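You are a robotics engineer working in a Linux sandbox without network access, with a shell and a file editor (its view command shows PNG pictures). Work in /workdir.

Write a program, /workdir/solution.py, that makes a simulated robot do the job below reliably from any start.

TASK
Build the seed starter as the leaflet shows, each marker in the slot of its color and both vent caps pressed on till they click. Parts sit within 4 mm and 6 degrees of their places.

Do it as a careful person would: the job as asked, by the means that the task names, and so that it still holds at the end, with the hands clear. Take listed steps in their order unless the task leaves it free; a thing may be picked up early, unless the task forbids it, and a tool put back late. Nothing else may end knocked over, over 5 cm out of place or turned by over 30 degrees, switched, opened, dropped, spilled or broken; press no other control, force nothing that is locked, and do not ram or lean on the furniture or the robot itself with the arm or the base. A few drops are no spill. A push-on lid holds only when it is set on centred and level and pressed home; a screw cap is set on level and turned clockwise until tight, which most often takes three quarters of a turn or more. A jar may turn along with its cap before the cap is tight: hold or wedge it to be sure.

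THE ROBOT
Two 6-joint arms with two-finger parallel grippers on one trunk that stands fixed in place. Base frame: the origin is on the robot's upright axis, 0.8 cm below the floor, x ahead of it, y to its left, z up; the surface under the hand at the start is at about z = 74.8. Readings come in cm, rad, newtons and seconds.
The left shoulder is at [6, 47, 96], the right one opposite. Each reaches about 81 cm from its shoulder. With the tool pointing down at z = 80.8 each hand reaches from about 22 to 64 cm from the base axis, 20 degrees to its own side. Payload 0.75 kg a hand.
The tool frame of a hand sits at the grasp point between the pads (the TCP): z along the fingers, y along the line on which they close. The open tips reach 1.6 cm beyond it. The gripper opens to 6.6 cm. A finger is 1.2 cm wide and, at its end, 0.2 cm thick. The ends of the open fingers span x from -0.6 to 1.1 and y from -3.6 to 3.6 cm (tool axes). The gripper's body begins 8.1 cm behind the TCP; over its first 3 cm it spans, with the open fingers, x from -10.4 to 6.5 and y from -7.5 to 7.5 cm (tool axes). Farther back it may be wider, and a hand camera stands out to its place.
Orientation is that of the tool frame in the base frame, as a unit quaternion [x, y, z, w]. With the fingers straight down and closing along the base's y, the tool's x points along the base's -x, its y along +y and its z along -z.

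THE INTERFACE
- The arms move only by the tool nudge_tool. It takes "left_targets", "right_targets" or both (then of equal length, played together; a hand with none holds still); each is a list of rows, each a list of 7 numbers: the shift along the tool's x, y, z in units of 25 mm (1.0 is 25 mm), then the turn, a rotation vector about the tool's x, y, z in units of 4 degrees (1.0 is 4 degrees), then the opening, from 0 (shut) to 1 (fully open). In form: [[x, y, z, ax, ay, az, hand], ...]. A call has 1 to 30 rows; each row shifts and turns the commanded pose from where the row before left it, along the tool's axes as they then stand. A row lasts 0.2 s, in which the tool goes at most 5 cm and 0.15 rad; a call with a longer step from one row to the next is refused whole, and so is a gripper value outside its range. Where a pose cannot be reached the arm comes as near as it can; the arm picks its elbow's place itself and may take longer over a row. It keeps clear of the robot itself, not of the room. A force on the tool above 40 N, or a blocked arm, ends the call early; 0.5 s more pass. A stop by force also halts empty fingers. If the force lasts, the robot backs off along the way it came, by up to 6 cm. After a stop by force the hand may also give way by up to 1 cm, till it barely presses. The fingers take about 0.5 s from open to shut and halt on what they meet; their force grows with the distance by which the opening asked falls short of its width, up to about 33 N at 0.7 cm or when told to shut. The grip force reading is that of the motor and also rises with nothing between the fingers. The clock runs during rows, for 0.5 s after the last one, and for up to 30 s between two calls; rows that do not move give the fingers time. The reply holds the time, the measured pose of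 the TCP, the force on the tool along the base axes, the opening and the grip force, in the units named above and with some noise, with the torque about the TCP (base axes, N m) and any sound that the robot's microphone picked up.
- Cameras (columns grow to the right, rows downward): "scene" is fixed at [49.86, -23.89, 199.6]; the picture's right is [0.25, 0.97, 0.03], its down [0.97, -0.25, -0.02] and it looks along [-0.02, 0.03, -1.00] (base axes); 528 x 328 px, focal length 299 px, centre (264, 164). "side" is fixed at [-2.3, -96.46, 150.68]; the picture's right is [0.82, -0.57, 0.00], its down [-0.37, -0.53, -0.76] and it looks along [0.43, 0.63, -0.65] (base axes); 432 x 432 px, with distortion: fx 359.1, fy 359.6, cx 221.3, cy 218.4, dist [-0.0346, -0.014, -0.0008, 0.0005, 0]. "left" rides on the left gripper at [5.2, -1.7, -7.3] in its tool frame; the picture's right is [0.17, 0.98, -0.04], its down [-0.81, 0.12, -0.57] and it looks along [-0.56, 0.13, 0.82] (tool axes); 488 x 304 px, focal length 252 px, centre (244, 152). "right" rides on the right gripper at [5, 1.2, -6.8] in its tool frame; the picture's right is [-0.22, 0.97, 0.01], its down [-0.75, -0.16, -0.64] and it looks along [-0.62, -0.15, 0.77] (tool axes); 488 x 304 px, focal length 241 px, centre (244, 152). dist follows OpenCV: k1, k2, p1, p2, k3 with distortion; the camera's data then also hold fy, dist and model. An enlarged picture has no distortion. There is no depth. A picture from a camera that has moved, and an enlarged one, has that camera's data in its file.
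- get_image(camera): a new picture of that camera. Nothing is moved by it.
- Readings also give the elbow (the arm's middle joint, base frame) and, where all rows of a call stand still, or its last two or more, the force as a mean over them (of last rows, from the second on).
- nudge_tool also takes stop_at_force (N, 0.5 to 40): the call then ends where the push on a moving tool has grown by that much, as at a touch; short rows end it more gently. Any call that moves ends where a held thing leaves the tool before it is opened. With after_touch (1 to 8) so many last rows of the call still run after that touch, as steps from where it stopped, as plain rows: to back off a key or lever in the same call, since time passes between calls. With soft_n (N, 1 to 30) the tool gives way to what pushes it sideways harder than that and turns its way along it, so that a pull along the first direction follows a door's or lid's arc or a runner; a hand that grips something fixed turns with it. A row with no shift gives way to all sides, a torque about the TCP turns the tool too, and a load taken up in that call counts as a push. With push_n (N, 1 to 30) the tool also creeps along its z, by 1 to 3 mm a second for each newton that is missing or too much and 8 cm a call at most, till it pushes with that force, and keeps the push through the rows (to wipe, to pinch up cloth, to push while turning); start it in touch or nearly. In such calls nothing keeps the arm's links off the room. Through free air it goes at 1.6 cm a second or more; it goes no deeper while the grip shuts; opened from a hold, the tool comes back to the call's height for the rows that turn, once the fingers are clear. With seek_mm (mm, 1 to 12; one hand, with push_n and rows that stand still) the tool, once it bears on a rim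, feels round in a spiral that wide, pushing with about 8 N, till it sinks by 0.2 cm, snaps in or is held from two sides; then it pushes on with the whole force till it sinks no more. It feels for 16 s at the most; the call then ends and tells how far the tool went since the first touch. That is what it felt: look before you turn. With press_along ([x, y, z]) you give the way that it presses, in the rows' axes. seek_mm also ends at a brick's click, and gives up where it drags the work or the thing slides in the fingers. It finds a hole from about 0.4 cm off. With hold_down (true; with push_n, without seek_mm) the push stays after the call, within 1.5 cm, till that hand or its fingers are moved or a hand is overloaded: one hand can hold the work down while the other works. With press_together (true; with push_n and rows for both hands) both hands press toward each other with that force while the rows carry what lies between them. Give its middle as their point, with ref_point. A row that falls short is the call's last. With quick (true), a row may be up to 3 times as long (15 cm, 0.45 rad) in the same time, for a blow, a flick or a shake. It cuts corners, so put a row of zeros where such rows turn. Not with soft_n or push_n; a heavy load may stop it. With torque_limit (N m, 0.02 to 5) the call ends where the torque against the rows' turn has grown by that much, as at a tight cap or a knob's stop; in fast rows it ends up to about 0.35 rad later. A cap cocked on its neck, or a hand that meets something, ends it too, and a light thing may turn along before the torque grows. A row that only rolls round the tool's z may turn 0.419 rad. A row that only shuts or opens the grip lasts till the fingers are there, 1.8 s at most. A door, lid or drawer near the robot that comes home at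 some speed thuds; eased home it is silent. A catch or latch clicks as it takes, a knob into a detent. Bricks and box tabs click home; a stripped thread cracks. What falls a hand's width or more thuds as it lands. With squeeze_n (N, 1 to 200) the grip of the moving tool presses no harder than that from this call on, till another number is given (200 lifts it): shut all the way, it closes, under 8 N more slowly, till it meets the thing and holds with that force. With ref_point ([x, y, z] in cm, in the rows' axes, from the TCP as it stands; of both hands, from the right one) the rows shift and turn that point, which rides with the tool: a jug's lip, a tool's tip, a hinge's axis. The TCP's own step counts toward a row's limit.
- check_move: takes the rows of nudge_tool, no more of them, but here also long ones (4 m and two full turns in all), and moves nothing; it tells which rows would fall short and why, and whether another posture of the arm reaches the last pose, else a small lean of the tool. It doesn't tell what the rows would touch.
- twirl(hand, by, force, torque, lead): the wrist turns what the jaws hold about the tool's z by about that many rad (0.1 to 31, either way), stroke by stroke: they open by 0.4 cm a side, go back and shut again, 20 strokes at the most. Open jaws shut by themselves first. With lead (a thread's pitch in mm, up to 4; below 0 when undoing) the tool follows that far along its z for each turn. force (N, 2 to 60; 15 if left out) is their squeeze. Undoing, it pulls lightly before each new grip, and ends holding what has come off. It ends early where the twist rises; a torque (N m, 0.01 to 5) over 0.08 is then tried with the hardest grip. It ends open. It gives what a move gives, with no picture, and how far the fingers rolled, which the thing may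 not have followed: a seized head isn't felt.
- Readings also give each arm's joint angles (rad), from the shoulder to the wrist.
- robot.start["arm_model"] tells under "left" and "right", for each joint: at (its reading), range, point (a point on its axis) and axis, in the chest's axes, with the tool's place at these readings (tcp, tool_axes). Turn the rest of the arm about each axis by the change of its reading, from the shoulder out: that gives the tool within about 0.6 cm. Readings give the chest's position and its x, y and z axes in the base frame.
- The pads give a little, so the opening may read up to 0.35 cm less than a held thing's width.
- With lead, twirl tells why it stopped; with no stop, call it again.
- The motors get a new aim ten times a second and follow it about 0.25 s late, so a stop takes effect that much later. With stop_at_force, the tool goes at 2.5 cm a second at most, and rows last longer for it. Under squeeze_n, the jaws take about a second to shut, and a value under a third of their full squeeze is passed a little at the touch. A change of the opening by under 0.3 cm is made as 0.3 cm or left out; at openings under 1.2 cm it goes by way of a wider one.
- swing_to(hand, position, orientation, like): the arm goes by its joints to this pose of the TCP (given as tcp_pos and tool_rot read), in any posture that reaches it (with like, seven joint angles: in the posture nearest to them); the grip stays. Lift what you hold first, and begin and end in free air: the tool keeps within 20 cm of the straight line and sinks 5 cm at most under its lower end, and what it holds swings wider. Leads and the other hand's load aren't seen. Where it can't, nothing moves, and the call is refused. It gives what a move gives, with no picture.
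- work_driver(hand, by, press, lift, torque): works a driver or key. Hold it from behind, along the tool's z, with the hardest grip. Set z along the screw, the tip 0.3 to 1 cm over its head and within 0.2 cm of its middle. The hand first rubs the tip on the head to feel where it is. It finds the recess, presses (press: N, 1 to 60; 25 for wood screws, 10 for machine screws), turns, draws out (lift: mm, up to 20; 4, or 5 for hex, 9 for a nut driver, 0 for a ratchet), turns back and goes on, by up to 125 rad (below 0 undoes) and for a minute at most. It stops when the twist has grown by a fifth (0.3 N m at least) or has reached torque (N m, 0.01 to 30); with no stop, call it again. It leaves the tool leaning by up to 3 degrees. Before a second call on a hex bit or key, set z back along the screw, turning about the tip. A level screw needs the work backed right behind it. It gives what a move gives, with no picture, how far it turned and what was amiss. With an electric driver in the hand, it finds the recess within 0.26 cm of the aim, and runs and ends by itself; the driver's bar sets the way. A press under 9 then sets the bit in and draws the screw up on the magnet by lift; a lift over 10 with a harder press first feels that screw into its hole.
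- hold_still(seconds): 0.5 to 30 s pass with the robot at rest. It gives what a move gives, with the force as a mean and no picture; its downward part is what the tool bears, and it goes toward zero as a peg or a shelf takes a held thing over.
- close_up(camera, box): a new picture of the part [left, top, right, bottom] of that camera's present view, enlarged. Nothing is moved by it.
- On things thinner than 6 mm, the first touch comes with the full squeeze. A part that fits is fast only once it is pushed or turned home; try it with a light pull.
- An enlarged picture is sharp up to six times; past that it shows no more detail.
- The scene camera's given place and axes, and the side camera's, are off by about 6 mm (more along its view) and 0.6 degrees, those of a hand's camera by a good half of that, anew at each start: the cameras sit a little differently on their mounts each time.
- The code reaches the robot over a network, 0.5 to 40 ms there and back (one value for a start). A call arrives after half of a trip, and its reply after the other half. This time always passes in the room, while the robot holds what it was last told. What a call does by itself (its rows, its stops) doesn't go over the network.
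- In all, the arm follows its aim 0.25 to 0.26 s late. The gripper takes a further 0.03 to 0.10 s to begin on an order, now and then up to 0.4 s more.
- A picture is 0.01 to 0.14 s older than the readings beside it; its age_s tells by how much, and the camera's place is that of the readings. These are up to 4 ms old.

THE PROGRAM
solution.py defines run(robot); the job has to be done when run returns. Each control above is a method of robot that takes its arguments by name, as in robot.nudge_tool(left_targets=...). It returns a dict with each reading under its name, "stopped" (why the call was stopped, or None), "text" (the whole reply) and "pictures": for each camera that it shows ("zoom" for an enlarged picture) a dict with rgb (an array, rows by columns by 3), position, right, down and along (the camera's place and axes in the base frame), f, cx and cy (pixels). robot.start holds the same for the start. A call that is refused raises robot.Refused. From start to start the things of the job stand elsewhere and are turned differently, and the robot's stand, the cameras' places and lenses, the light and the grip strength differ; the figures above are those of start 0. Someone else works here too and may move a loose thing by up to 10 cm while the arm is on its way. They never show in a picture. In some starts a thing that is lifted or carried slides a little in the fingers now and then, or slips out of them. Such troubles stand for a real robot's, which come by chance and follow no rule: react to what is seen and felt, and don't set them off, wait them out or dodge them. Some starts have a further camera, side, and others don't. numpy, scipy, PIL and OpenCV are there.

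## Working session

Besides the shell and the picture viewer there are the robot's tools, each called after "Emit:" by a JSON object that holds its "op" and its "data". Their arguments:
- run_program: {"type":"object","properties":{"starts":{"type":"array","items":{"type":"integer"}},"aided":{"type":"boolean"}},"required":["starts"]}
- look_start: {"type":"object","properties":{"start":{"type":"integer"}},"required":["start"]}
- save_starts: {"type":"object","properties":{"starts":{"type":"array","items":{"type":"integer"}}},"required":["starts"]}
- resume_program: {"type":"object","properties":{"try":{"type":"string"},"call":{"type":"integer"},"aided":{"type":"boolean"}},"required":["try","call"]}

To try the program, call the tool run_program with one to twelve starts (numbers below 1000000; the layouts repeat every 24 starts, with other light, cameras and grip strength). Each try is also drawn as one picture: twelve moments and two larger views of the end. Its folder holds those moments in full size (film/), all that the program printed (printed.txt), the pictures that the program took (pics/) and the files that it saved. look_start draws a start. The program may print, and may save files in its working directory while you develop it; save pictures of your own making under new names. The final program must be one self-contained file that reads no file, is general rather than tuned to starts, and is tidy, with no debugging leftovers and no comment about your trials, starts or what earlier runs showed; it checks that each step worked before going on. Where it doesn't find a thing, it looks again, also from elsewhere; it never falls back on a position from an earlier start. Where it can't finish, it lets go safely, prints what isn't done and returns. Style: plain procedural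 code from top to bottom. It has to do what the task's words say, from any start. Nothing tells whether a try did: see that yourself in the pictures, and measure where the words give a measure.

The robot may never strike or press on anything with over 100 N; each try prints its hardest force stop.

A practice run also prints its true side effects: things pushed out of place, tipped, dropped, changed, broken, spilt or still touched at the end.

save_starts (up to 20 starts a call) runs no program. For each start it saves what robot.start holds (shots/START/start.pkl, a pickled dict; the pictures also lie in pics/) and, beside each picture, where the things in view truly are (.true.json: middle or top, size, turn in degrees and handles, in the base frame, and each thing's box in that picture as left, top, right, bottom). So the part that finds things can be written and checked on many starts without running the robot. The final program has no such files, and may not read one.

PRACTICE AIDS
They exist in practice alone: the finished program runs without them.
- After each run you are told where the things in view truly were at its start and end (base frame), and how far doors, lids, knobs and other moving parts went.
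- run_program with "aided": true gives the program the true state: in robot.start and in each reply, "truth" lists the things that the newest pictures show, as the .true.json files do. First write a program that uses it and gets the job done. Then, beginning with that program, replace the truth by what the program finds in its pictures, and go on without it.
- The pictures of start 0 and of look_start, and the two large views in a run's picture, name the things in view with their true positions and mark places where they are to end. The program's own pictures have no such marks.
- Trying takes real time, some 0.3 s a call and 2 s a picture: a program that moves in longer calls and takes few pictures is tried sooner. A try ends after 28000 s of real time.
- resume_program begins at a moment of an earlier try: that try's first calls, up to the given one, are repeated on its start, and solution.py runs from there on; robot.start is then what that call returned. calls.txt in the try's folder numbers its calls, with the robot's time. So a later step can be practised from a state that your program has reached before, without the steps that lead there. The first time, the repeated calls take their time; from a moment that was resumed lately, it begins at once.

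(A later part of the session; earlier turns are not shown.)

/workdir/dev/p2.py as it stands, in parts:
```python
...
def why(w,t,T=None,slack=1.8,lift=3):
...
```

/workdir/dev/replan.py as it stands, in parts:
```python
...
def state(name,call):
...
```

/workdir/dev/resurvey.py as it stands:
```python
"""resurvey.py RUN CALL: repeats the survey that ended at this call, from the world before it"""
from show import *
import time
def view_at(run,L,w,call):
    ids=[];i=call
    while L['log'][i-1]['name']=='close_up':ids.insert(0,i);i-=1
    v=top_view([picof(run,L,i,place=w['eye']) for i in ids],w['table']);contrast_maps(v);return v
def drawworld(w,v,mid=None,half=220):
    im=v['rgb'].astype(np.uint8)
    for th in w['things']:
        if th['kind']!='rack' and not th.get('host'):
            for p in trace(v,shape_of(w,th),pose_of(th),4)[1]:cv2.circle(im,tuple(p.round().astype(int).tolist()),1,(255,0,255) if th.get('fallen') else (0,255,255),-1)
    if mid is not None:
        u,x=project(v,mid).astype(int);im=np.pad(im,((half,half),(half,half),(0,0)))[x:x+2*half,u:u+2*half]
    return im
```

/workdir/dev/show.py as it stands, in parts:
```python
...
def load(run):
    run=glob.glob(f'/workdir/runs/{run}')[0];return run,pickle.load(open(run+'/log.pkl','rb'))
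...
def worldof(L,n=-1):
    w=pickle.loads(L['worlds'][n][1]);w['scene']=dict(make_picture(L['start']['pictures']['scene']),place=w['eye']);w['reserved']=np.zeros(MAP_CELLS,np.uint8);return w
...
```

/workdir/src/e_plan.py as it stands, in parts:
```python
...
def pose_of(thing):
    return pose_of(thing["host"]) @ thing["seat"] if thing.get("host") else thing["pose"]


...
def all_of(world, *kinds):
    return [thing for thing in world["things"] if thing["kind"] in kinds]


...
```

```bash
cd /workdir && cat dev/ov.py; cat dev/replan.py; python3 dev/ov.py 044_85 40 12 20 290 330
```

```text
"""ov.py RUN x y half [from to]: crops of all overviews around a point"""
from show import *
def views(run,L):
    w=worldof(L);grp=[]
    for i,c in enumerate(L['log']+[dict(name='',kw={})],1):
        if c['name']=='close_up' and c['kw']['camera']=='scene':grp.append(i)
        else:
            if len(grp)>3:yield grp[-1],(lambda g=grp:top_view([picof(run,L,j,place=w['eye']) for j in g],w['table']))
            grp=[]
if __name__=='__main__':
    run,L=load(sys.argv[1].replace('_','_start'));x,y,h=map(float,sys.argv[2:5]);a,b=map(int,sys.argv[5:7] or (0,9999));ims=[]
    for i,v in views(run,L):
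        if a<=i<=b:
            r,c=((np.array([x,y])-CORNER)*DOTS).astype(int);n=int(h*DOTS)
            ims.append(cv2.putText(v()['rgb'][max(0,r-n):r+n,max(0,c-n):c+n].astype(np.uint8).copy(),str(i),(3,14),0,.5,(255,0,0),1))
    sheet(ims,max(1,int(1500/(2*h*DOTS))))
from resurvey import *
from p2 import why
import dims
def state(name,call):
    run,L=load(name.replace('_','_start'))
    ns=[k for k,(n,_) in enumerate(L['worlds']) if n==call];w=worldof(L,ns[0])
    c=call
    while not(L['log'][c-1]['name']=='close_up' and L['log'][c-3]['name']=='close_up' and L['log'][c-2]['name']=='close_up'):c-=1
    v=view_at(run,L,w,c)
    w['leaflet']=find_leaflet(w,v,v['table']&uncovered(w,v));map_room(w,w['leaflet'])
    w['top']=widened(paint(np.zeros(MAP_CELLS,np.uint8),w['corners'],1),.6)
    return w,v
```

View /workdir/pics/a.png

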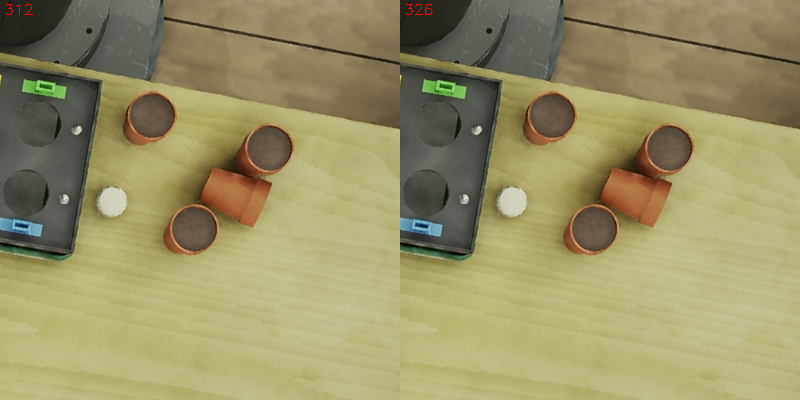

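```bash
cd /workdir && cat dev/p2.py | head -40; cat dev/resurvey.py | head -30; cat src/z_log.py
```

```text
from dims import *
class R:pass
def W(s,seed=0):
    w,items,L=pickle.load(open(f'/workdir/dev/tv{s}.pkl','rb'));r=R();r.start=pickle.load(open(f'/workdir/shots/{s%24}/start.pkl','rb'))
    g=np.random.default_rng(seed*100+s);dz=[74.2,73.2,75.2,73.6][seed%4]-w['table'];M=flat(*g.uniform(-.5,.5,2)+[.3,0],dz);w['table']+=dz;w['scale']=g.uniform(.94,1.04)
    for t in items:
        t['pose']=M@t['pose']
        if t['kind'] in LARGE:t['pose'][2,3]=w['table']
    L=carry(M,L)
    w['stack seen']=True;w.update(things=items,arms=[make_arm(r,h) for h in('left','right')],corners=np.zeros((0,3)),leaflet=L,decoys=[]);map_room(w,L);w['corners']=footprint(w);w['top']=widened(paint(np.zeros(MAP_CELLS,np.uint8),w['corners'],1),.6)
    E=pickle.load(open('/workdir/dev/errs.pkl','rb'))
    for a,e in zip(w['arms'],E[g.integers(len(E))]):a['errors']=e
    return w
def why(w,t,T=None,slack=1.8,lift=3):
    maps=height_maps(w,t);T=pose_of(t) if T is None else T
    for a in w['arms']:
        o=[]
        for g in grips_for(w,t):
            P=T@g['poses'];c=np.stack([strain(a,P),strain(a,P@HOVER),strain(a,raised(P,lift))],1);k=c.clip(0,50).sum(1).argmin()
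            if np.isfinite(c[k]).any():
                pts=carry(P[k],HAND_BODY);h=pts[:,2]-map_value(maps[2],pts)
                o.append('%d:%s f%.1f b%.1f%s'%(round((np.pi-tilt_of(g['poses'][0]))*8),c[k].round(1).tolist(),headroom(maps[0],P[k],finger_points(g['width']+slack)),h.min(),HAND_BODY[h.argmin()].tolist() if h.min()<.5 else ''))
        print('  ',a['side'],' | '.join(o[-7:]).replace(', ',','))
"""resurvey.py RUN CALL: repeats the survey that ended at this call, from the world before it"""
from show import *
import time
def view_at(run,L,w,call):
    ids=[];i=call
    while L['log'][i-1]['name']=='close_up':ids.insert(0,i);i-=1
    v=top_view([picof(run,L,i,place=w['eye']) for i in ids],w['table']);contrast_maps(v);return v
def drawworld(w,v,mid=None,half=220):
    im=v['rgb'].astype(np.uint8)
    for th in w['things']:
        if th['kind']!='rack' and not th.get('host'):
            for p in trace(v,shape_of(w,th),pose_of(th),4)[1]:cv2.circle(im,tuple(p.round().astype(int).tolist()),1,(255,0,255) if th.get('fallen') else (0,255,255),-1)
    if mid is not None:
        u,x=project(v,mid).astype(int);im=np.pad(im,((half,half),(half,half),(0,0)))[x:x+2*half,u:u+2*half]
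    return im


import pickle as _pickle, time as _time, traceback as _tb, sys as _sys
np.set_printoptions(precision=2, suppress=True, linewidth=200)
_G = {}
class _Logged:
    def __init__(s, robot):
        s.r = robot; s.start = dict(robot.start, **_G.get('start', {})); s.Refused = robot.Refused; s.log = []; s.notes = []; s.fits = []; s.lines = []; s.worlds = []
    def __getattr__(s, name):
        def f(**kw):
            t = _time.time()
            try: r = getattr(s.r, name)(**kw)
            except s.Refused as e:
                s.log.append(dict(name=name, kw=kw, refused=str(e))); _say('REFUSED', e); raise
            rec = {k: v for k, v in r.items() if k != 'pictures'}
            rec['pictures'] = {c: {a: b for a, b in p.items() if a != 'rgb'} for c, p in r.get('pictures', {}).items()}
            s.log.append(dict(name=name, kw=kw, r=rec, dt=_time.time() - t))
            for p in r.get('pictures', {}).values(): p['id'] = len(s.log)
            if name == 'nudge_tool':
                odd = [l for l in r['text'].split('\n') if not l.startswith(('clock', 'left_', 'right_', 'chest', 'left joints', 'right joints', 'stops so'))]
                if odd: _say('  TEXT', ' | '.join(odd).replace('tool went since the first touch', '').replace('stopped in row ', 'stop ').replace(' and bears again, or is held from two sides', '')[:200])
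            return r
        return f
def _say(*a):
    L = _G['L']; L.lines.append('%d %s' % (len(L.log), ' '.join(('%.2f' % x) if isinstance(x, (float, np.floating)) else ' '.join(str(x).split()).replace('[ ', '[').replace(' ]', ']') if isinstance(x, np.ndarray) else str(x) for x in a)))
def _wrap(name):
    def deco(g):
        if name in globals():
            f = globals()[name]
            globals()[name] = lambda *a, **k: g(f, *a, **k)
    return deco
@_wrap('make_picture')
def _(f, data): return dict(f(data), id=data.get('id'))
@_wrap('locate')
def _(f, pictures, shape, T, *a, **k):
    r = f(pictures, shape, T, *a, **k)
    if pictures[0].get('id'):
        who = _sys._getframe(2).f_code.co_name; L = _G['L']
        if _G.get('quiet'): return r
        L.fits.append(dict(who=who, at=len(L.log), pics=[dict(id=p['id'], place=p['place'], screens=list(p['screens'])) for p in pictures], shape=shape, T=T, a=a, k=k, r=r))
        d = twist(inv(T) @ r['pose'])
        if who not in ('inspect_load', '<genexpr>', 'gapes'): _say('    fit#%d' % (len(L.fits) - 1), who, r['share'], r['count'], d[:3], np.degrees(d[3:]).round(1))
    return r
for _n in ('locate_best', 'locate_marker'):
    @_wrap(_n)
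    def _(f, p, shape, T, *a, **k):
        _G['quiet'] = 1; r = f(p, shape, T, *a, **k); _G['quiet'] = 0; who = _sys._getframe(2).f_code.co_name.replace('<genexpr>', 'confirm'); L = _G['L']; d = twist(inv(T) @ r['pose'])
        L.fits.append(dict(who=who, at=len(L.log), pics=[dict(id=p['id'], place=p['place'], screens=list(p['screens']))], shape=shape, T=T, a=a, k=k, r=r))
        _say('    fit#%d' % (len(L.fits) - 1), who, r['share'], r['count'], d[:3], np.degrees(d[3:]).round(1)); return r
@_wrap('inspect_load')
def _(f, world, arm, *a):
    h = arm['hold']; n = len(_G['L'].fits); r = f(world, arm, *a); d = twist(inv(h) @ arm['hold']); F = _G['L'].fits
    k = min(range(n, len(F)), key=lambda k: abs(F[k]['r']['pose'] - tool_at(arm) @ arm['hold']).sum())
    _say('    fit#%d' % k, 'load' if k == n else 'SLID', F[k]['r']['share'], F[k]['r']['count'], d[:3], np.degrees(d[3:]).round(1)); return r
def _snap(world):
    w = {k: v for k, v in world.items() if k not in ('robot', 'scene', 'room', 'top', 'paints')}
    w['arms'] = [{k: v for k, v in a.items() if k not in ('robot', 'view')} for a in world['arms']]; w['eye'] = world['scene']['place']
    _G['L'].worlds.append((len(_G['L'].log), _pickle.dumps(w)))
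def _name(t): return t.get('colour', t['kind'])
@_wrap('survey')
def _(f, world, *a):
    old = {id(t): (t, pose_of(t)[:3, 3].copy()) for t in world['things']}
    f(world, *a); _snap(world)
    new = [_name(t) + '(%.0f,%.0f%s)' % (*pose_of(t)[:2, 3], ' lying' * int(tilt_of(pose_of(t)) > .5)) for t in world['things'] if not any(_name(o) == _name(t) and size(p - pose_of(t)[:3, 3]) < .7 for o, p in old.values())]
    _say('SURVEY', len(world['things']), *(new if old else []), *['%s z%.1f t%.2f' % (_name(t), t['pose'][2, 3] - world['table'], tilt_of(t['pose'])) for t in world['things'] if t.get('fallen')])
@_wrap('least_squares')
def _(f, *a, **k):
    r = f(*a, **k); _G['ls'] = r; return r
@_wrap('get_bearings')
def _(f, world):
    _G['world'] = world
    r = f(world); n = len(world['errors'])
    _say('CAL table', world['table'], 'scale %.4f' % world['scale'], 'prior', size(world['errors']), 'tool', world['errors'][13:16], world['errors'][32:35], 'res', size(_G['ls'].fun[n:].reshape(-1, 6)).round().astype(int))
    return r
@_wrap('pick')
def _(f, world, plan):
    t = plan['thing']; _snap(world)
    _say('PICK', _name(t), plan['arm']['side'], pose_of(t)[:2, 3].round(), 'lean', np.pi - tilt_of(plan['grip']), 'w', plan['width'], 'to', plan.get('number'))
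    r = f(world, plan); _say(' picked' if r else ' PICK FAILED', 'width', plan['arm']['width']); return r
_DROPS = {}
@_wrap('send')
def _(f, arm, aims, **k):
    t = arm['load']
    if t and _DROPS.get(t['kind']) and len(aims) > 11 and _sys._getframe(3).f_code.co_name == 'cross_over' and not t.get('was') and arm['width'] > .4:
        t['was'] = 1
        if _DROPS[t['kind']].pop(0):
            n = int(np.random.default_rng().integers(5, len(aims) - 4)); f(arm, aims[:n]); _say('DROP', t['kind'], (tool_at(arm) @ arm['hold'])[:3, 3].round())
            arm['opening'] = min(6.6, arm['gauge'] + 1); f(arm, aims[n:n + 3]); arm['opening'] = 0; f(arm, [arm['aim']] * 4); return False
    r = f(arm, aims, **k); _G['L'].log[-1].update(aim=aims[-1], q=arm['q']); return r
for _n in ('place', 'set_down', 'slide', 'press_home'):
    @_wrap(_n)
    def _(f, *a, _n=_n):
        r = f(*a); _say(' ' + _n, 'ok' if r else 'FAILED'); return r
_run = run
def run(robot):
    L = _G['L'] = _Logged(robot); t0 = _time.time()
    try:
        _run(L)
        w = _G['world']; look_down(w, w['arms'][0], pose_of(all_of(w, 'reservoir')[0])[:3, 3] + 8 * UP)
    except Exception:
        _say(_tb.format_exc()[-900:]); print(_tb.format_exc()[-500:])
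    finally:
        _say('END real %.0f cpu %.0f' % (_time.time() - t0, _time.process_time()))
        if 'world' in _G: _snap(_G['world'])
        st = dict(L.start); st['pictures'] = {c: dict(p) for c, p in st['pictures'].items()}
        _pickle.dump(dict(log=L.log, notes=L.notes, fits=L.fits, worlds=L.worlds, start=st), open('log.pkl', 'wb'))
        open('trace.txt', 'w').write('\n'.join(L.lines) + '\n')
```

```bash
cd /workdir && W=150 ./t 044_79 'DROP' 8; python3 dev/ov.py 044_79 62 18 24 300 325; cd dev; cat > /tmp/w.py <<'E'
import sys;sys.path.insert(0,'/workdir/dev')
from replan import *
run,L=load('044_start79');print([n for n,_ in L['worlds']][-12:])
w,v=state('044_79',[n for n,_ in L['worlds']][-2])
t=[t for t in w['things'] if t.get('fallen')][0];print(t['pose'].round(2), w['table'])
why(w,t)
E
cd /workdir; python3 /tmp/w.py
```

```text
304 DROP pot [62 5 81]
306 place FAILED
319 SURVEY 22 pot(74,15 lying) pot z1.7 t1.42
321 EXAMINE pot 1.00 53 [74.64 18.14 75.35] 1.43
331 SURVEY 22 pot z1.7 t1.42
333 EXAMINE pot 1.00 53 [74.63 18.12 75.37] 1.43
343 SURVEY 22 pot z1.7 t1.45
345 EXAMINE pot 1.00 52 [74.64 18.11 75.36] 1.44
[295, 295, 319, 331, 343, 355, 367, 379, 391, 403, 415, 419]
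[[-0.98 -0.03  0.18 74.12]
 [ 0.18 -0.14  0.97 15.45]
 [-0.    0.99  0.14 75.03]
 [ 0.    0.    0.    1.  ]] 73.31765506202292
   left 7:[inf,1.0,inf] f-1.2 b-0.0[-1.9,7.5,-7.9] | 8:[inf,0.6,1.0] f-0.9 b0.3[-1.9,7.5,-7.9] | 9:[1.1,0.6,0.8] f-0.8 b0.6 | 10:[inf,0.3,1.0] f-0.3 b3.6 | 11:[inf,0.3,1.0] f-0.2 b3.8 | 12:[inf,0.3,1.3] f-0.3 b3.6 | 13:[inf,0.6,inf] f-0.3 b3.3
   right 
```

View /workdir/pics/a.png

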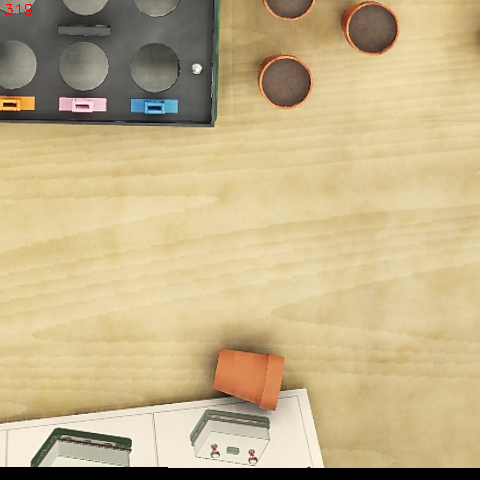

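```bash
cd /workdir && awk '$1>=440 && $1<=700' runs/044_start74/trace.txt | grep -v 'recheck\|find_' | cut -c1-140 | head -90
```

```text
445 SURVEY 22 pot(40,6) pot z0.3 t0.19
447 EXAMINE pot 0.87 92 [39.67 5.19 77.12] 0.01
447 PICK pot right [40. 5.] lean 0.25 w 4.55 to 1
450     fit#183 spot 0.71 65 [-0.06 0.07 -0.26] [0.5 0.2 -0.]
453     fit#184 spot 0.81 91 [-0.04 0.04 0.03] [0.4 0.3 -0.]
457  picked width 4.37
459     fit#185 load 0.82 85 [0.03 0.02 -0.02] [-0.1 -0.5 0.1]
462     fit#187 load 0.95 146 [-0.01 -0. 0.01] [-0.1 0. 0.]
462     fit#189 spot_host 0.88 324 [0.17 0.08 -0.03] [-0.1 -0.1 -0.1]
462     fit#190 seat_from_hand 0.92 109 [0.01 -0.04 -0.06] [0. -0. 0.]
467    pecks 2 bite [-0.03 -0.14 -0.29] [-7. -8. 2.]
468    down [-1.23 0.11 1.72] [-2. -6. 18.]
469   TEXT the right : [0.09, 0.05, -0.05]
470    felt [-1.25 0.03 1.68 0.01 -0. -0.02] [6. 3. 3.]
475     fit#192 SLID 0.78 153 [0.87 -1.25 1.01] [-23. -19. -0.8]
475     fit#193 spot_host 0.84 294 [-0.19 0.21 0.01] [-0.1 -0.2 0.2]
475     fit#194 seat_from_hand 0.96 106 [-0. -0.04 -0.06] [0. 0. 0.]
478     fit#196 SLID 0.92 155 [1.67 -1.29 0.18] [-14.3 -18.9 -0.9]
478     fit#197 spot_host 0.75 319 [-0.09 0.06 -0.02] [0.2 -0.3 0.1]
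478     fit#198 seat_from_hand 0.96 87 [-0. -0.01 -0.03] [0. 0. -0.]
481     fit#200 SLID 0.95 225 [-0.58 0.82 0.12] [9.3 6.3 0.3]
481     fit#201 spot_host 0.81 186 [-0.12 -0.04 -0.05] [0.3 -0.2 0.]
481     fit#202 seat_from_hand 0.88 59 [-0.03 -0.01 -0.03] [0. -0. 0.]
486    NOT HOMED 2 [-1.09 -1.75 0.1]
491     fit#203 load 0.81 162 [0.12 -0.13 -0.05] [-1.1 -0.9 0.1]
491     fit#205 spot_host 0.80 336 [0.06 -0.06 0.05] [0.2 -0.3 -0.6]
491     fit#206 seat_from_hand 0.81 71 [0.01 -0.01 -0.01] [0. -0. 0.]
496    pecks 2 bite [-0.06 -0.15 -0.29] [-4. -6. 1.]
497    down [-0.18 -0.07 2.05] [-7. -8. 16.]
498   TEXT the right : [-0.02, -0.09, -0.12]
499    felt [-0.16 0.1 1.96 0.01 0.02 -0.02] [-0. -2. -0.]
504     fit#207 load 0.84 176 [0.1 -0.11 -0.01] [-1.1 -1.2 0.]
504     fit#209 spot_host 0.82 358 [0.03 -0.16 -0.01] [0.1 -0.5 0.3]
504     fit#210 seat_from_hand 0.91 80 [0. 0.01 -0.01] [0. -0. -0.]
509    pecks 2 bite [0.01 -0.1 -0.57] [-6. -10. 1.]
510    down [-0.28 -0.26 1.91] [4. 6. 14.]
511   TEXT the right : [0.06, 0.04, -0.14]
512    felt [-0.23 -0.13 1.86 0.01 0.01 0.06] [-6. -10. -1.]
517     fit#211 load 0.95 229 [-0.12 0.13 0.01] [1.5 1.4 -0.1]
517     fit#213 spot_host 0.80 122 [0.03 0.06 -0.01] [-0.1 -0.2 -0.1]
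517     fit#214 seat_from_hand 0.84 73 [0.03 0.01 -0.05] [0. 0. 0.]
522    pecks 2 bite [0.04 -0.17 -0.68] [-8. -10. 1.]
523    down [-0.09 -0.24 2.18] [-5. -7. 17.]
524   TEXT the right : [-0.09, -0.06, -0.09]
525    felt [-0.12 -0.2 2.14 -0.01 0.04 -0.01] [4. 4. 1.]
530     fit#215 load 0.81 170 [0.15 -0.15 0.02] [-1.7 -1.6 0.1]
530     fit#217 spot_host 0.78 337 [-0.01 -0.06 0.01] [0.4 -0.4 0.1]
530     fit#218 seat_from_hand 0.89 78 [0.01 0.02 -0.01] [0. 0. 0.]
535    pecks 2 bite [-0.03 0. -0.62] [-8. -13. 2.]
536    down [-0.24 -0.07 1.95] [1. -1. 13.]
537   TEXT the right : [0.03, -0.05, -0.1]
538    felt [-0.33 -0.02 1.86 -0.01 0.02 -0.01] [-3. -5. 0.]
543     fit#219 load 0.92 215 [-0.06 0.06 0.01] [0.6 0.5 -0.]
543     fit#221 spot_host 0.68 99 [-0. -0.03 0.11] [-0.1 -0. -0.]
543     fit#222 seat_from_hand 0.64 57 [-0.03 0.05 -0.05] [0. 0. -0.]
548    pecks 2 bite [-0.09 -0.24 -0.28] [-1. -4. 2.]
549    down [-0.1 -0.19 2.] [-5. -5. 15.]
550   TEXT the right : [0.07, 0.1, -0.22]
551    felt [-0.14 -0.19 1.87 0.01 0.02 -0.01] [-5. -8. 1.]
556     fit#223 load 0.94 225 [-0.05 0.05 0.02] [0.7 0.6 -0.1]
556     fit#225 spot_host 0.76 117 [-0. -0.05 -0.04] [-0.1 -0.2 0.1]
556     fit#226 seat_from_hand 0.86 75 [0.01 -0.01 -0.03] [0. 0. -0.]
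562    pecks 3 bite [0.03 0.02 -0.67] [-8. -12. 1.]
563    down [-0.29 -0.23 2.23] [2. 3. 18.]
564   TEXT the right : [0.18, -0.03, -0.26]
565    felt [-0.48 -0.1 1.99 0. 0.02 -0.01] [-4. -5. -0.]
566   TEXT the right : [-0.05, -0.07, 0.07]
567    felt [-0.63 -0.23 2.1 -0.03 0.05 -0.02] [-3. -4. -1.]
572     fit#228 SLID 0.87 195 [0.69 -0.67 0.12] [-7.4 -8.1 0.4]
572     fit#229 spot_host 0.86 383 [-0.07 -0. -0.02] [0.3 -0.3 -0.2]
572     fit#230 seat_from_hand 0.87 75 [0. 0. -0.01] [0. 0. -0.]
575     fit#231 load 0.89 204 [-0.36 0.37 -0.01] [3.8 4.4 0.1]
575     fit#233 spot_host 0.87 127 [-0.05 -0.05 0.] [-0.1 -0.1 0.]
575     fit#234 seat_from_hand 0.81 80 [-0.01 -0. -0.06] [0. 0. -0.]
578     fit#235 load 0.93 202 [-0.14 0.15 0.] [1.7 1.6 -0.1]
578     fit#237 spot_host 0.77 112 [-0.01 0.04 0.02] [-0.1 0.1 -0.]
578     fit#238 seat_from_hand 0.63 60 [0.01 -0.01 -0.05] [0. 0. 0.]
584    pecks 3 bite [-0.05 -0.23 -0.25] [-2. -4. 1.]
585   TEXT the right : [0.16, 0.17, 0.01]
586    felt [-0.32 -0.56 1.92 -0.01 0.02 0.] [5. 7. 3.]
587   TEXT the right : [0.12, 0.16, 0.07]
588    felt [-0.43 -0.71 1.99 -0. 0.03 -0.02] [7. 9. 1.]
593     fit#239 load 0.92 213 [-0.06 0.07 0.01] [1. 0.7 -0.1]
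593     fit#241 spot_host 0.86 123 [-0.14 0.18 -0.07] [-0.1 -0.1 0.2]
593     fit#242 seat_from_hand 0.80 72 [0.01 -0.01 -0.05] [0. 0. 0.]
599    pecks 3 bite [-0.08 -0.13 -0.4] [-3. -6. 1.]
600    down [-0.11 -0.08 2.35] [-4. -3. 18.]
601   TEXT the right : [0.06, 0.08, -0.15]
602    felt [-0.31 -0.19 2.25 -0.01 0.05 -0.] [5. 5. 2.]
607     fit#243 load 0.94 223 [-0.02 0.03 0.01] [0.4 0.2 -0.]
```

```bash
cd /workdir && awk '$1>=600 && $1<=740' runs/044_start74/trace.txt | grep -v 'recheck\|find_\|fit#' | cut -c1-140 | head -40; python3 dev/show.py 044_74 189 192 200; cp pics/a.png pics/b.png; python3 - <<'E'
import sys;sys.path.insert(0,'/workdir/dev')
from show import *
run,L=load('044_start74');w=worldof(L);print(pose_of(all_of(w,'deck')[0])[:3,3])
E
```

```text
600    down [-0.11 -0.08 2.35] [-4. -3. 18.]
601   TEXT the right : [0.06, 0.08, -0.15]
602    felt [-0.31 -0.19 2.25 -0.01 0.05 -0.] [5. 5. 2.]
612    pecks 2 bite [-0.19 -0.3 -0.12] [-5. -6. 3.]
613   TEXT the right : [0.42, -0.74, -0.67] | stop 3 (right hand): it sank; the commanded pose is now the measured one
613    felt [-0.84 0.32 3.28 -0. 0.03 -0.02] [-2. -5. 9.]
614   TEXT the right : [0.49, -0.74, -0.9] | stop 3 (right hand): it sank; the commanded pose is now the measured one
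614    felt [-1.76 0.78 2.33 -0.01 0.04 -0.03] [-1. -2. 7.]
615   TEXT the right : [0.06, -0.33, -0.65]
616    felt [-2.07 0.89 1.62 -0.03 0.06 -0.05] [1. 1. 0.]
618  place FAILED
622    set 0.07 [-4. -3. 2.]
625  set_down ok
635 SURVEY 22 pot(55,-10 lying) pot z1.6 t1.43
637 EXAMINE pot 1.00 58 [57.81 -9.82 76.34] 1.46
647 SURVEY 22 pot z1.6 t1.43
649 EXAMINE pot 0.97 57 [57.81 -9.87 76.36] 1.45
659 SURVEY 22 pot z1.6 t1.43
661 EXAMINE pot 1.00 59 [57.78 -9.86 76.37] 1.45
661 PICK pot right [55. -11.] lean 1.62 w 4.55 to None
669  picked width 4.49
676    set 0.10 [-4. -2. 2.]
679  set_down ok
679 PICK pot right [60. -14.] lean 0.62 w 4.55 to 1
687  PICK FAILED width 1.20
697 SURVEY 22 dome(50,-42)
697 PICK pot right [61. -14.] lean 0.38 w 4.55 to 1
704  picked width 4.49
715    pecks 2 bite [0.15 -0.05 -0.45] [-5. -7. 1.]
716    down [-0.01 0.14 0.6] [-2. -1. 6.]
720    confirm 0.88 [0.03 0. 0.04] 0.03
720  place ok
730 SURVEY 22
730 PICK red right [33. -42.] lean 0.38 w 0.28 to 0
738  picked width 0.17
[43.364 -7.851 78.656]
```

View /workdir/pics/b.png

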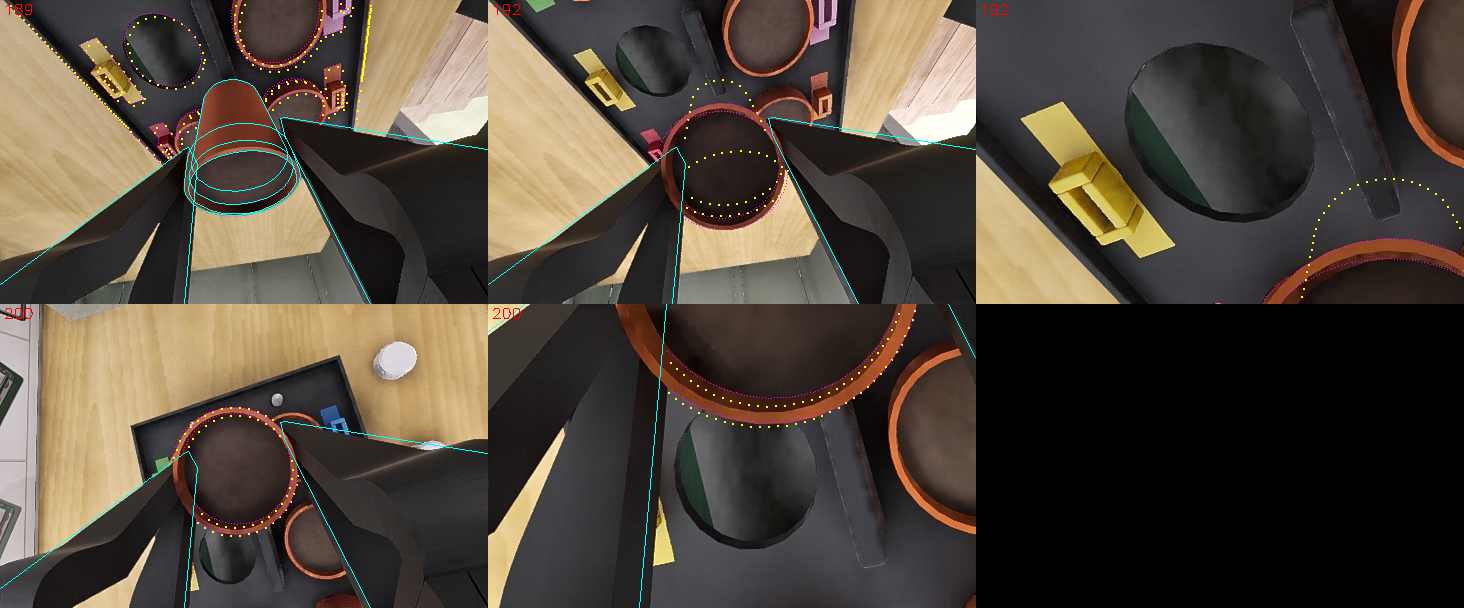

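```bash
cd /workdir && cat > /tmp/w.py <<'E'
import sys;sys.path.insert(0,'/workdir/dev')
from show import *
run,L=load('044_start74')
for i in range(456,500):
    c=L['log'][i-1];r=c.get('r',{})
    tr=r.get('truth')
    o=''
    if tr:
        o=[ {k:v for k,v in t.items() if k not in('box',)} for t in tr if 'pot' in t['name'] and (t.get('middle') or t.get('top'))[2]>82]
    print(i,c['name'],r.get('right_width'),r.get('right_tcp_pos'),r.get('right_force'),o)
E
python3 /tmp/w.py | cut -c1-260
```

```text
Traceback (most recent call last):
  File "/tmp/w.py", line 9, in <module>
    o=[ {k:v for k,v in t.items() if k not in('box',)} for t in tr if 'pot' in t['name'] and (t.get('middle') or t.get('top'))[2]>82]
                                                                                             ~~~~~~~~~~~~~~~~~~~~~~~~~~~~~~~~~^^^
TypeError: 'NoneType' object is not subscriptable
```

```bash
cd /workdir && cat > /tmp/w.py <<'E'
import sys;sys.path.insert(0,'/workdir/dev')
from show import *
run,L=load('044_start74')
print(L['log'][458]['r']['truth'][0])
for i in range(456,500):
    c=L['log'][i-1];r=c.get('r',{})
    tr=r.get('truth')
    o=''
    if tr and c['name']=='get_image':
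        o=[ [v for k,v in t.items() if k not in('box',)] for t in tr if 'pot' in t['name'] and list(t.values())[1][2]>82]
    if c['name']!='close_up':print(i,r.get('right_width'),r.get('right_tcp_pos'),r.get('right_force'),o)
E
python3 /tmp/w.py | cut -c1-200
```

```text
{'name': 'water reservoir', 'centre': [43.2, -8.7, 76.0], 'size': [24.1, 17.6, 2.8], 'yaw': -87.0, 'tilt': 0, 'foot_top_z': [74.6, 77.4]}
456 6.38 [39.78, 5.1, 80.07] [5.6, 12.0, -1.2] 
457 4.37 [39.66, 4.89, 79.65] [1.5, 2.2, -1.0] 
458 4.37 [39.77, 4.86, 81.89] [0.1, 0.2, -4.1] 
459 None None None []
460 4.37 [43.22, -5.94, 86.89] [1.5, 1.2, 1.8] 
461 None None None [['sown pot', [43.2, -5.6, 84.8], [4.6, 4.6, 5.7], -114.0, 1, [81.9, 87.7]]]
463 4.39 [46.4, -8.95, 86.56] [1.6, 1.7, 2.1] 
464 4.39 [46.28, -8.94, 85.49] [1.8, 1.9, 2.9] 
465 4.39 [46.29, -8.76, 85.19] [-7.2, -6.9, -0.2] 
466 4.39 [46.3, -8.82, 84.6] [-7.6, -7.5, 0.1] 
467 4.39 [46.51, -8.7, 83.9] [-7.3, -7.6, 1.9] 
468 4.28 [47.28, -9.67, 81.86] [-1.5, -5.9, 18.0] 
469 4.28 [47.37, -9.61, 81.81] [-5.8, -8.7, 13.4] 
470 4.28 [47.38, -9.62, 81.82] [5.9, 3.1, 2.9] 
471 4.28 [47.38, -9.63, 81.82] [5.6, 3.3, 3.9] 
472 4.28 [47.21, -9.77, 86.12] [-0.3, -0.1, -4.1] 
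473 4.28 [43.31, -6.25, 86.87] [0.8, 1.4, 1.9] 
474 None None None [['sown pot', [43.1, -5.1, 85.5], [4.6, 4.6, 5.7], -125.0, 47, [81.2, 89.8]]]
476 4.28 [38.89, -5.96, 86.18] [1.4, 0.7, 1.9] 
477 None None None [['sown pot', [38.8, -5.5, 84.6], [4.6, 4.6, 5.7], -117.0, 19, [80.8, 88.3]]]
479 4.28 [42.99, -14.01, 86.02] [1.6, 1.1, 2.4] 
480 None None None [['sown pot', [42.9, -14.1, 84.5], [4.6, 4.6, 5.7], -115.0, 6, [81.4, 87.6]]]
482 4.28 [44.77, -10.13, 85.88] [-2.7, -4.2, 0.6] 
483 4.28 [45.02, -10.2, 85.59] [-9.9, -10.0, 8.5] 
484 4.28 [45.45, -10.11, 83.69] [-1.4, -2.7, 3.2] 
485 4.28 [45.49, -9.96, 83.69] [3.2, 4.2, 6.0] 
486 4.28 [45.48, -9.88, 83.66] [5.9, 6.8, 6.8] 
487 4.26 [45.4, -9.9, 83.7] [-6.4, -7.8, 0.8] 
488 4.26 [45.02, -10.97, 84.66] [7.4, 5.7, -4.0] 
489 4.26 [39.75, -4.33, 85.97] [1.4, 2.0, 2.7] 
490 None None None [['sown pot', [39.8, -4.2, 84.4], [4.6, 4.6, 5.7], -85.0, 3, [81.4, 87.5]]]
492 4.26 [46.13, -8.34, 85.92] [0.8, 3.3, 2.5] 
493 4.26 [46.12, -8.4, 84.93] [1.3, 2.4, 2.5] 
494 4.26 [46.45, -8.58, 84.61] [-8.8, -11.8, -0.1] 
495 4.26 [46.33, -8.52, 83.98] [-8.0, -11.8, 0.3] 
496 4.26 [46.39, -8.3, 83.33] [-3.8, -6.5, 1.2] 
497 4.26 [46.45, -8.34, 81.61] [-6.6, -8.3, 16.4] 
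498 4.26 [46.38, -8.44, 81.51] [-1.2, -6.5, 8.5] 
499 4.26 [46.37, -8.49, 81.52] [-0.2, -1.7, -0.3] 
```

```bash
cd /workdir && awk '$1>=316 && $1<=346' runs/044_start82/trace.txt | grep -v 'recheck\|find_' | cut -c1-120 | head -24; echo; awk '$1>=430 && $1<=460' runs/044_start84/trace.txt | grep -v 'recheck\|find_' | cut -c1-120 | head -20; cat src/a_motion.py | sed -n 150,289p
```

```text
317     fit#111 load 0.99 183 [-0.01 -0. 0.01] [0.2 -0.2 0.1]
317     fit#113 spot_host 0.91 298 [-0.07 -0.07 0.03] [-0.2 -0. -0.]
317     fit#114 seat_from_hand 0.96 97 [0. 0. -0.03] [0. -0. 0.]
323    pecks 3 bite [-0.07 -0.05 -0.46] [-4. 11. 1.]
324    down [0.21 -0.07 1.1] [0. -0. 4.]
328     fit#115 confirm 0.09 8 [0.35 0.1 0.42] [0.5 1.2 0.1]
328     fit#116 spot_host 0.81 262 [0.06 0.08 -0.01] [-0.2 -0.2 -0.2]
328    confirm 0.09 [0.65 -0.06 1.56] 0.02
330     fit#117 confirm 0.20 20 [-0.31 0.07 -0.48] [-2.3 -2. -0.1]
330     fit#118 spot_host 0.86 286 [0.02 0.1 -0.] [-0.1 -0.1 -0.4]
330    confirm 0.20 [0.03 -0.07 0.64] 0.06
332     fit#119 confirm 0.13 9 [0.43 0.09 0.31] [-0.4 0.9 -0.1]
332     fit#120 spot_host 0.78 277 [0.04 0.09 0.01] [-0.2 -0.2 -0.2]
332    confirm 0.13 [0.74 -0.06 1.42] 0.02
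332  place FAILED
342 SURVEY 22 pot(33,-13) pot z0.5 t0.00
344 EXAMINE pot 0.91 92 [32.69 -12.74 77.47] 0.03
344 PICK pot right [33. -13.] lean 0.13 w 4.85 to 0
346     fit#133 spot 0.83 89 [-0.03 0.07 -0.02] [0.5 0. 0.]

434    pecks 2 bite [-0.05 0.06 -0.52] [-5. 4. 3.]
435    down [0.22 -0.08 0.88] [-4. 2. 6.]
439     fit#189 confirm 0.34 25 [0.01 -0.11 -0.3] [1. 0.7 -0.]
439     fit#190 spot_host 0.45 126 [0.02 0.06 -0.05] [0.1 -0.1 -0.2]
439    confirm 0.34 [0.13 -0.16 0.5] 0.01
441     fit#191 confirm 0.19 8 [0.02 0.01 -0.16] [0.2 0.1 0.]
441     fit#192 spot_host 0.47 113 [-0. 0.05 -0.03] [0.1 -0.2 -0.2]
441    confirm 0.19 [0.15 -0.07 0.63] 0.01
443     fit#193 confirm 0.19 13 [-0.12 -0.02 0.16] [0.7 -0.3 0.]
443     fit#194 spot_host 0.54 160 [-0.04 0.09 -0.09] [0.1 -0.1 -0.1]
443    confirm 0.19 [-0.04 -0.1 1.] 0.01
443  place FAILED
454 SURVEY 22 pot(43,8) pot z0.5 t0.00
456 EXAMINE pot 0.83 83 [42.73 8.01 76.9] 0.02
456 PICK pot left [43. 8.] lean 0.13 w 4.87 to 4
458     fit#207 spot 0.76 81 [0.1 0.05 0.01] [0.4 -1. -0.]
460     fit#208 spot 0.78 97 [-0.05 0.04 -0.02] [0.2 0.3 0.]

def tool_at(arm, q=None, errors=None):
    """Where the tool truly is when the motors read q."""
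    q, errors = arm["q"] if q is None else q, arm["errors"] if errors is None else errors
    return pose(errors[10:13]) @ forward(arm, q + joint_errors(q, errors)) @ pose(errors[13:16], errors[16:19])


def angles_for(arm, T, least_bend=0.0):
    errors = arm["errors"]
    q = inverse(arm, pose(-errors[10:13]) @ T @ inv(pose(errors[13:16], errors[16:19])), least_bend)
    return q - joint_errors(q - joint_errors(q, errors), errors)


def lead(arm, q, direction):
    """How far the motors' aim has to run ahead of joints that are to move in the given directions."""
    load = burden(q)
    return load * [0, -0.026, -0.006, 0, 0, 0] + direction * arm["play"] * np.where(np.arange(6) == 1, load / 0.85, 1)


def take_readings(arm, reply):
    side = arm["side"]
    arm["q"] = inverse(arm, pose(reply[side + "_tcp_pos"], Rotation.from_quat(reply[side + "_tool_rot"]).as_rotvec()))
    arm["width"], arm["joints"] = reply[side + "_width"], reply[side + "_joint angles"]
    arm["force"] = np.array(reply.get(side + "_mean force", reply[side + "_force"]))


def anchor(arm):
    """Give the motors their aim outright, where it is no longer known from the steps so far."""
    T = forward(arm, arm["aim"])
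    try:
        take_readings(arm, arm["robot"].swing_to(hand=arm["side"], position=T[:3, 3].tolist(),
                                                 orientation=Rotation.from_matrix(T[:3, :3]).as_quat().tolist(), like=arm["joints"]))
    except arm["robot"].Refused:
        arm["aim"] = inverse(arm, raised(T, -1))


def send(arm, aims, **options):
    """Lead the motors' aim through these angles, one row each. Tells whether all rows ran."""
    rows, last = [], forward(arm, arm["aim"])
    for T in forward(arm, np.array(aims)):
        step = twist(inv(last) @ T)
        for left in range(int(max(size(step[:3]) / 4.9, size(step[3:]) / 0.145)) + 1, 0, -1):
            step = twist(inv(last) @ T) / left
            rows.append([*(step[:3] / 2.5).tolist(), *(np.degrees(step[3:]) / 4).tolist(), float(arm["opening"] / FULL_OPENING)])
            last = last @ pose(step[:3], step[3:])
    arm["parked"] = False
    for first in range(0, len(rows), 30):
        reply = arm["robot"].nudge_tool(**{arm["side"] + "_targets": rows[first:first + 30]}, **options)
        take_readings(arm, reply)
        arm["sounds"] += re.findall(r"\b(?:snap|click|pop)\b", "".join(re.findall("heard.*", reply["text"])))
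        if reply["stopped"] or "out of reach" in reply["text"] or "push_n" in options:
            arm["aim"], arm["direction"] = arm["q"] + lead(arm, arm["q"], 0), 0
            if "now the measured one" not in reply["text"]:
                anchor(arm)
            return False
    arm["aim"] = aims[-1]
    return True


def follow(arm, path, touching=False, start=None):
    """Take the joints through a path of angles, allowing for their friction. A miss in free air corrects later aims."""
    at, aims = arm["q"] if start is None else start, []
    for q in path:
        moving = abs(q - at) > 0.0015
        arm["direction"], at = np.where(moving, np.sign(q - at), arm["direction"]), np.where(moving, q, at)
        aims.append(q + lead(arm, q, arm["direction"]))
    done = send(arm, aims + aims[-1:])
    if done and not touching:
        miss = arm["q"] - path[-1]
        arm["aim"] = arm["aim"] + 0.6 * miss / max(1, abs(miss).max() / 0.025)
    return done


def line(start, goal, count=12):
    shares = np.linspace(0, 1, count)[:, None]
    poses = np.tile(start, (count, 1, 1))
    poses[:, :3, :3] = start[:3, :3] @ Rotation.from_rotvec(shares * turn_of(inv(start) @ goal)).as_matrix()
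    poses[:, :3, 3] += shares * (goal[:3, 3] - start[:3, 3])
    return poses


def paced(arm, poses, stride):
    """Angles, row by row, that pass through the poses at up to stride cm a row with a gentle start and end."""
    angles = np.clip(angles_for(arm, poses, LOWEST[2]), LOWEST - 0.1, HIGHEST + 0.03)
    steps = twist(inv(poses[:-1]) @ poses[1:])
    run = np.r_[0, np.cumsum(np.maximum(size(steps[:, :3]), 30 * np.maximum(size(steps[:, 3:]), 0.6 * abs(np.diff(angles, axis=0)).max(1))))]
    speeds = [1.0]
    while sum(speeds) * stride / 3 < run[-1]:
        count = len(speeds) + 1
        speeds = [min(k + 1, count - k, 3) for k in range(count)]
    at = np.cumsum(speeds) / sum(speeds) * run[-1]
    return list(np.column_stack([np.interp(at, run, column) for column in angles.T]))


def glide(arm, *goals, stride=1.5, touching=False):
    """Move the tool in straight lines from goal to goal."""
    stops = [tool_at(arm), *goals]
    return follow(arm, [q for a, b in zip(stops, stops[1:]) for q in paced(arm, line(a, b), stride)], touching)


def settle(arm, goal, tolerance=0.2):
    for _ in range(3):
        miss = twist(inv(goal) @ tool_at(arm))
        if (size(miss[:3]) < tolerance and size(miss[3:]) < tolerance / 8) or arm["force"][2] > 18:
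            break
        glide(arm, goal)


def shift(arm, *steps, stride=0.4):
    """Move on by these steps without turning, which is the finest motion that the arm has."""
    tool, aims = tool_at(arm), []
    start = pose(-forward(arm, angles_for(arm, tool))[:3, 3]) @ forward(arm, arm["aim"])
    for step in steps:
        count = int(size(step) / stride) + 1
        for _ in range(count):
            tool = pose(step / count) @ tool
            aims.append(inverse(arm, pose(forward(arm, angles_for(arm, tool))[:3, 3]) @ start))
        aims.append(aims[-1])
    return send(arm, aims)


def jaw_width(arm):
    return arm["gauge"] if arm["load"] else arm["width"]


def set_grip(arm, opening, squeeze=200):
    arm["opening"] = min(opening, FULL_OPENING)
    send(arm, [arm["aim"]] * 4, squeeze_n=squeeze)


def measure_play(arm):
    """Rock all joints to and fro to learn how much motion their friction swallows."""
    middle, lags = arm["aim"], []
    for direction in (1, -1, 1):
        send(arm, [middle + direction * 0.01 * k for k in (1, 2, 3, 4, 4)])
        lags.append(arm["aim"] - arm["q"])
    expected = lead(arm, middle, 1) - lead(arm, middle, -1)
    arm["play"][:3] *= np.clip(((lags[0] + lags[2]) / 2 - lags[1]) / expected, 0.5, 1.8)[:3]
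```

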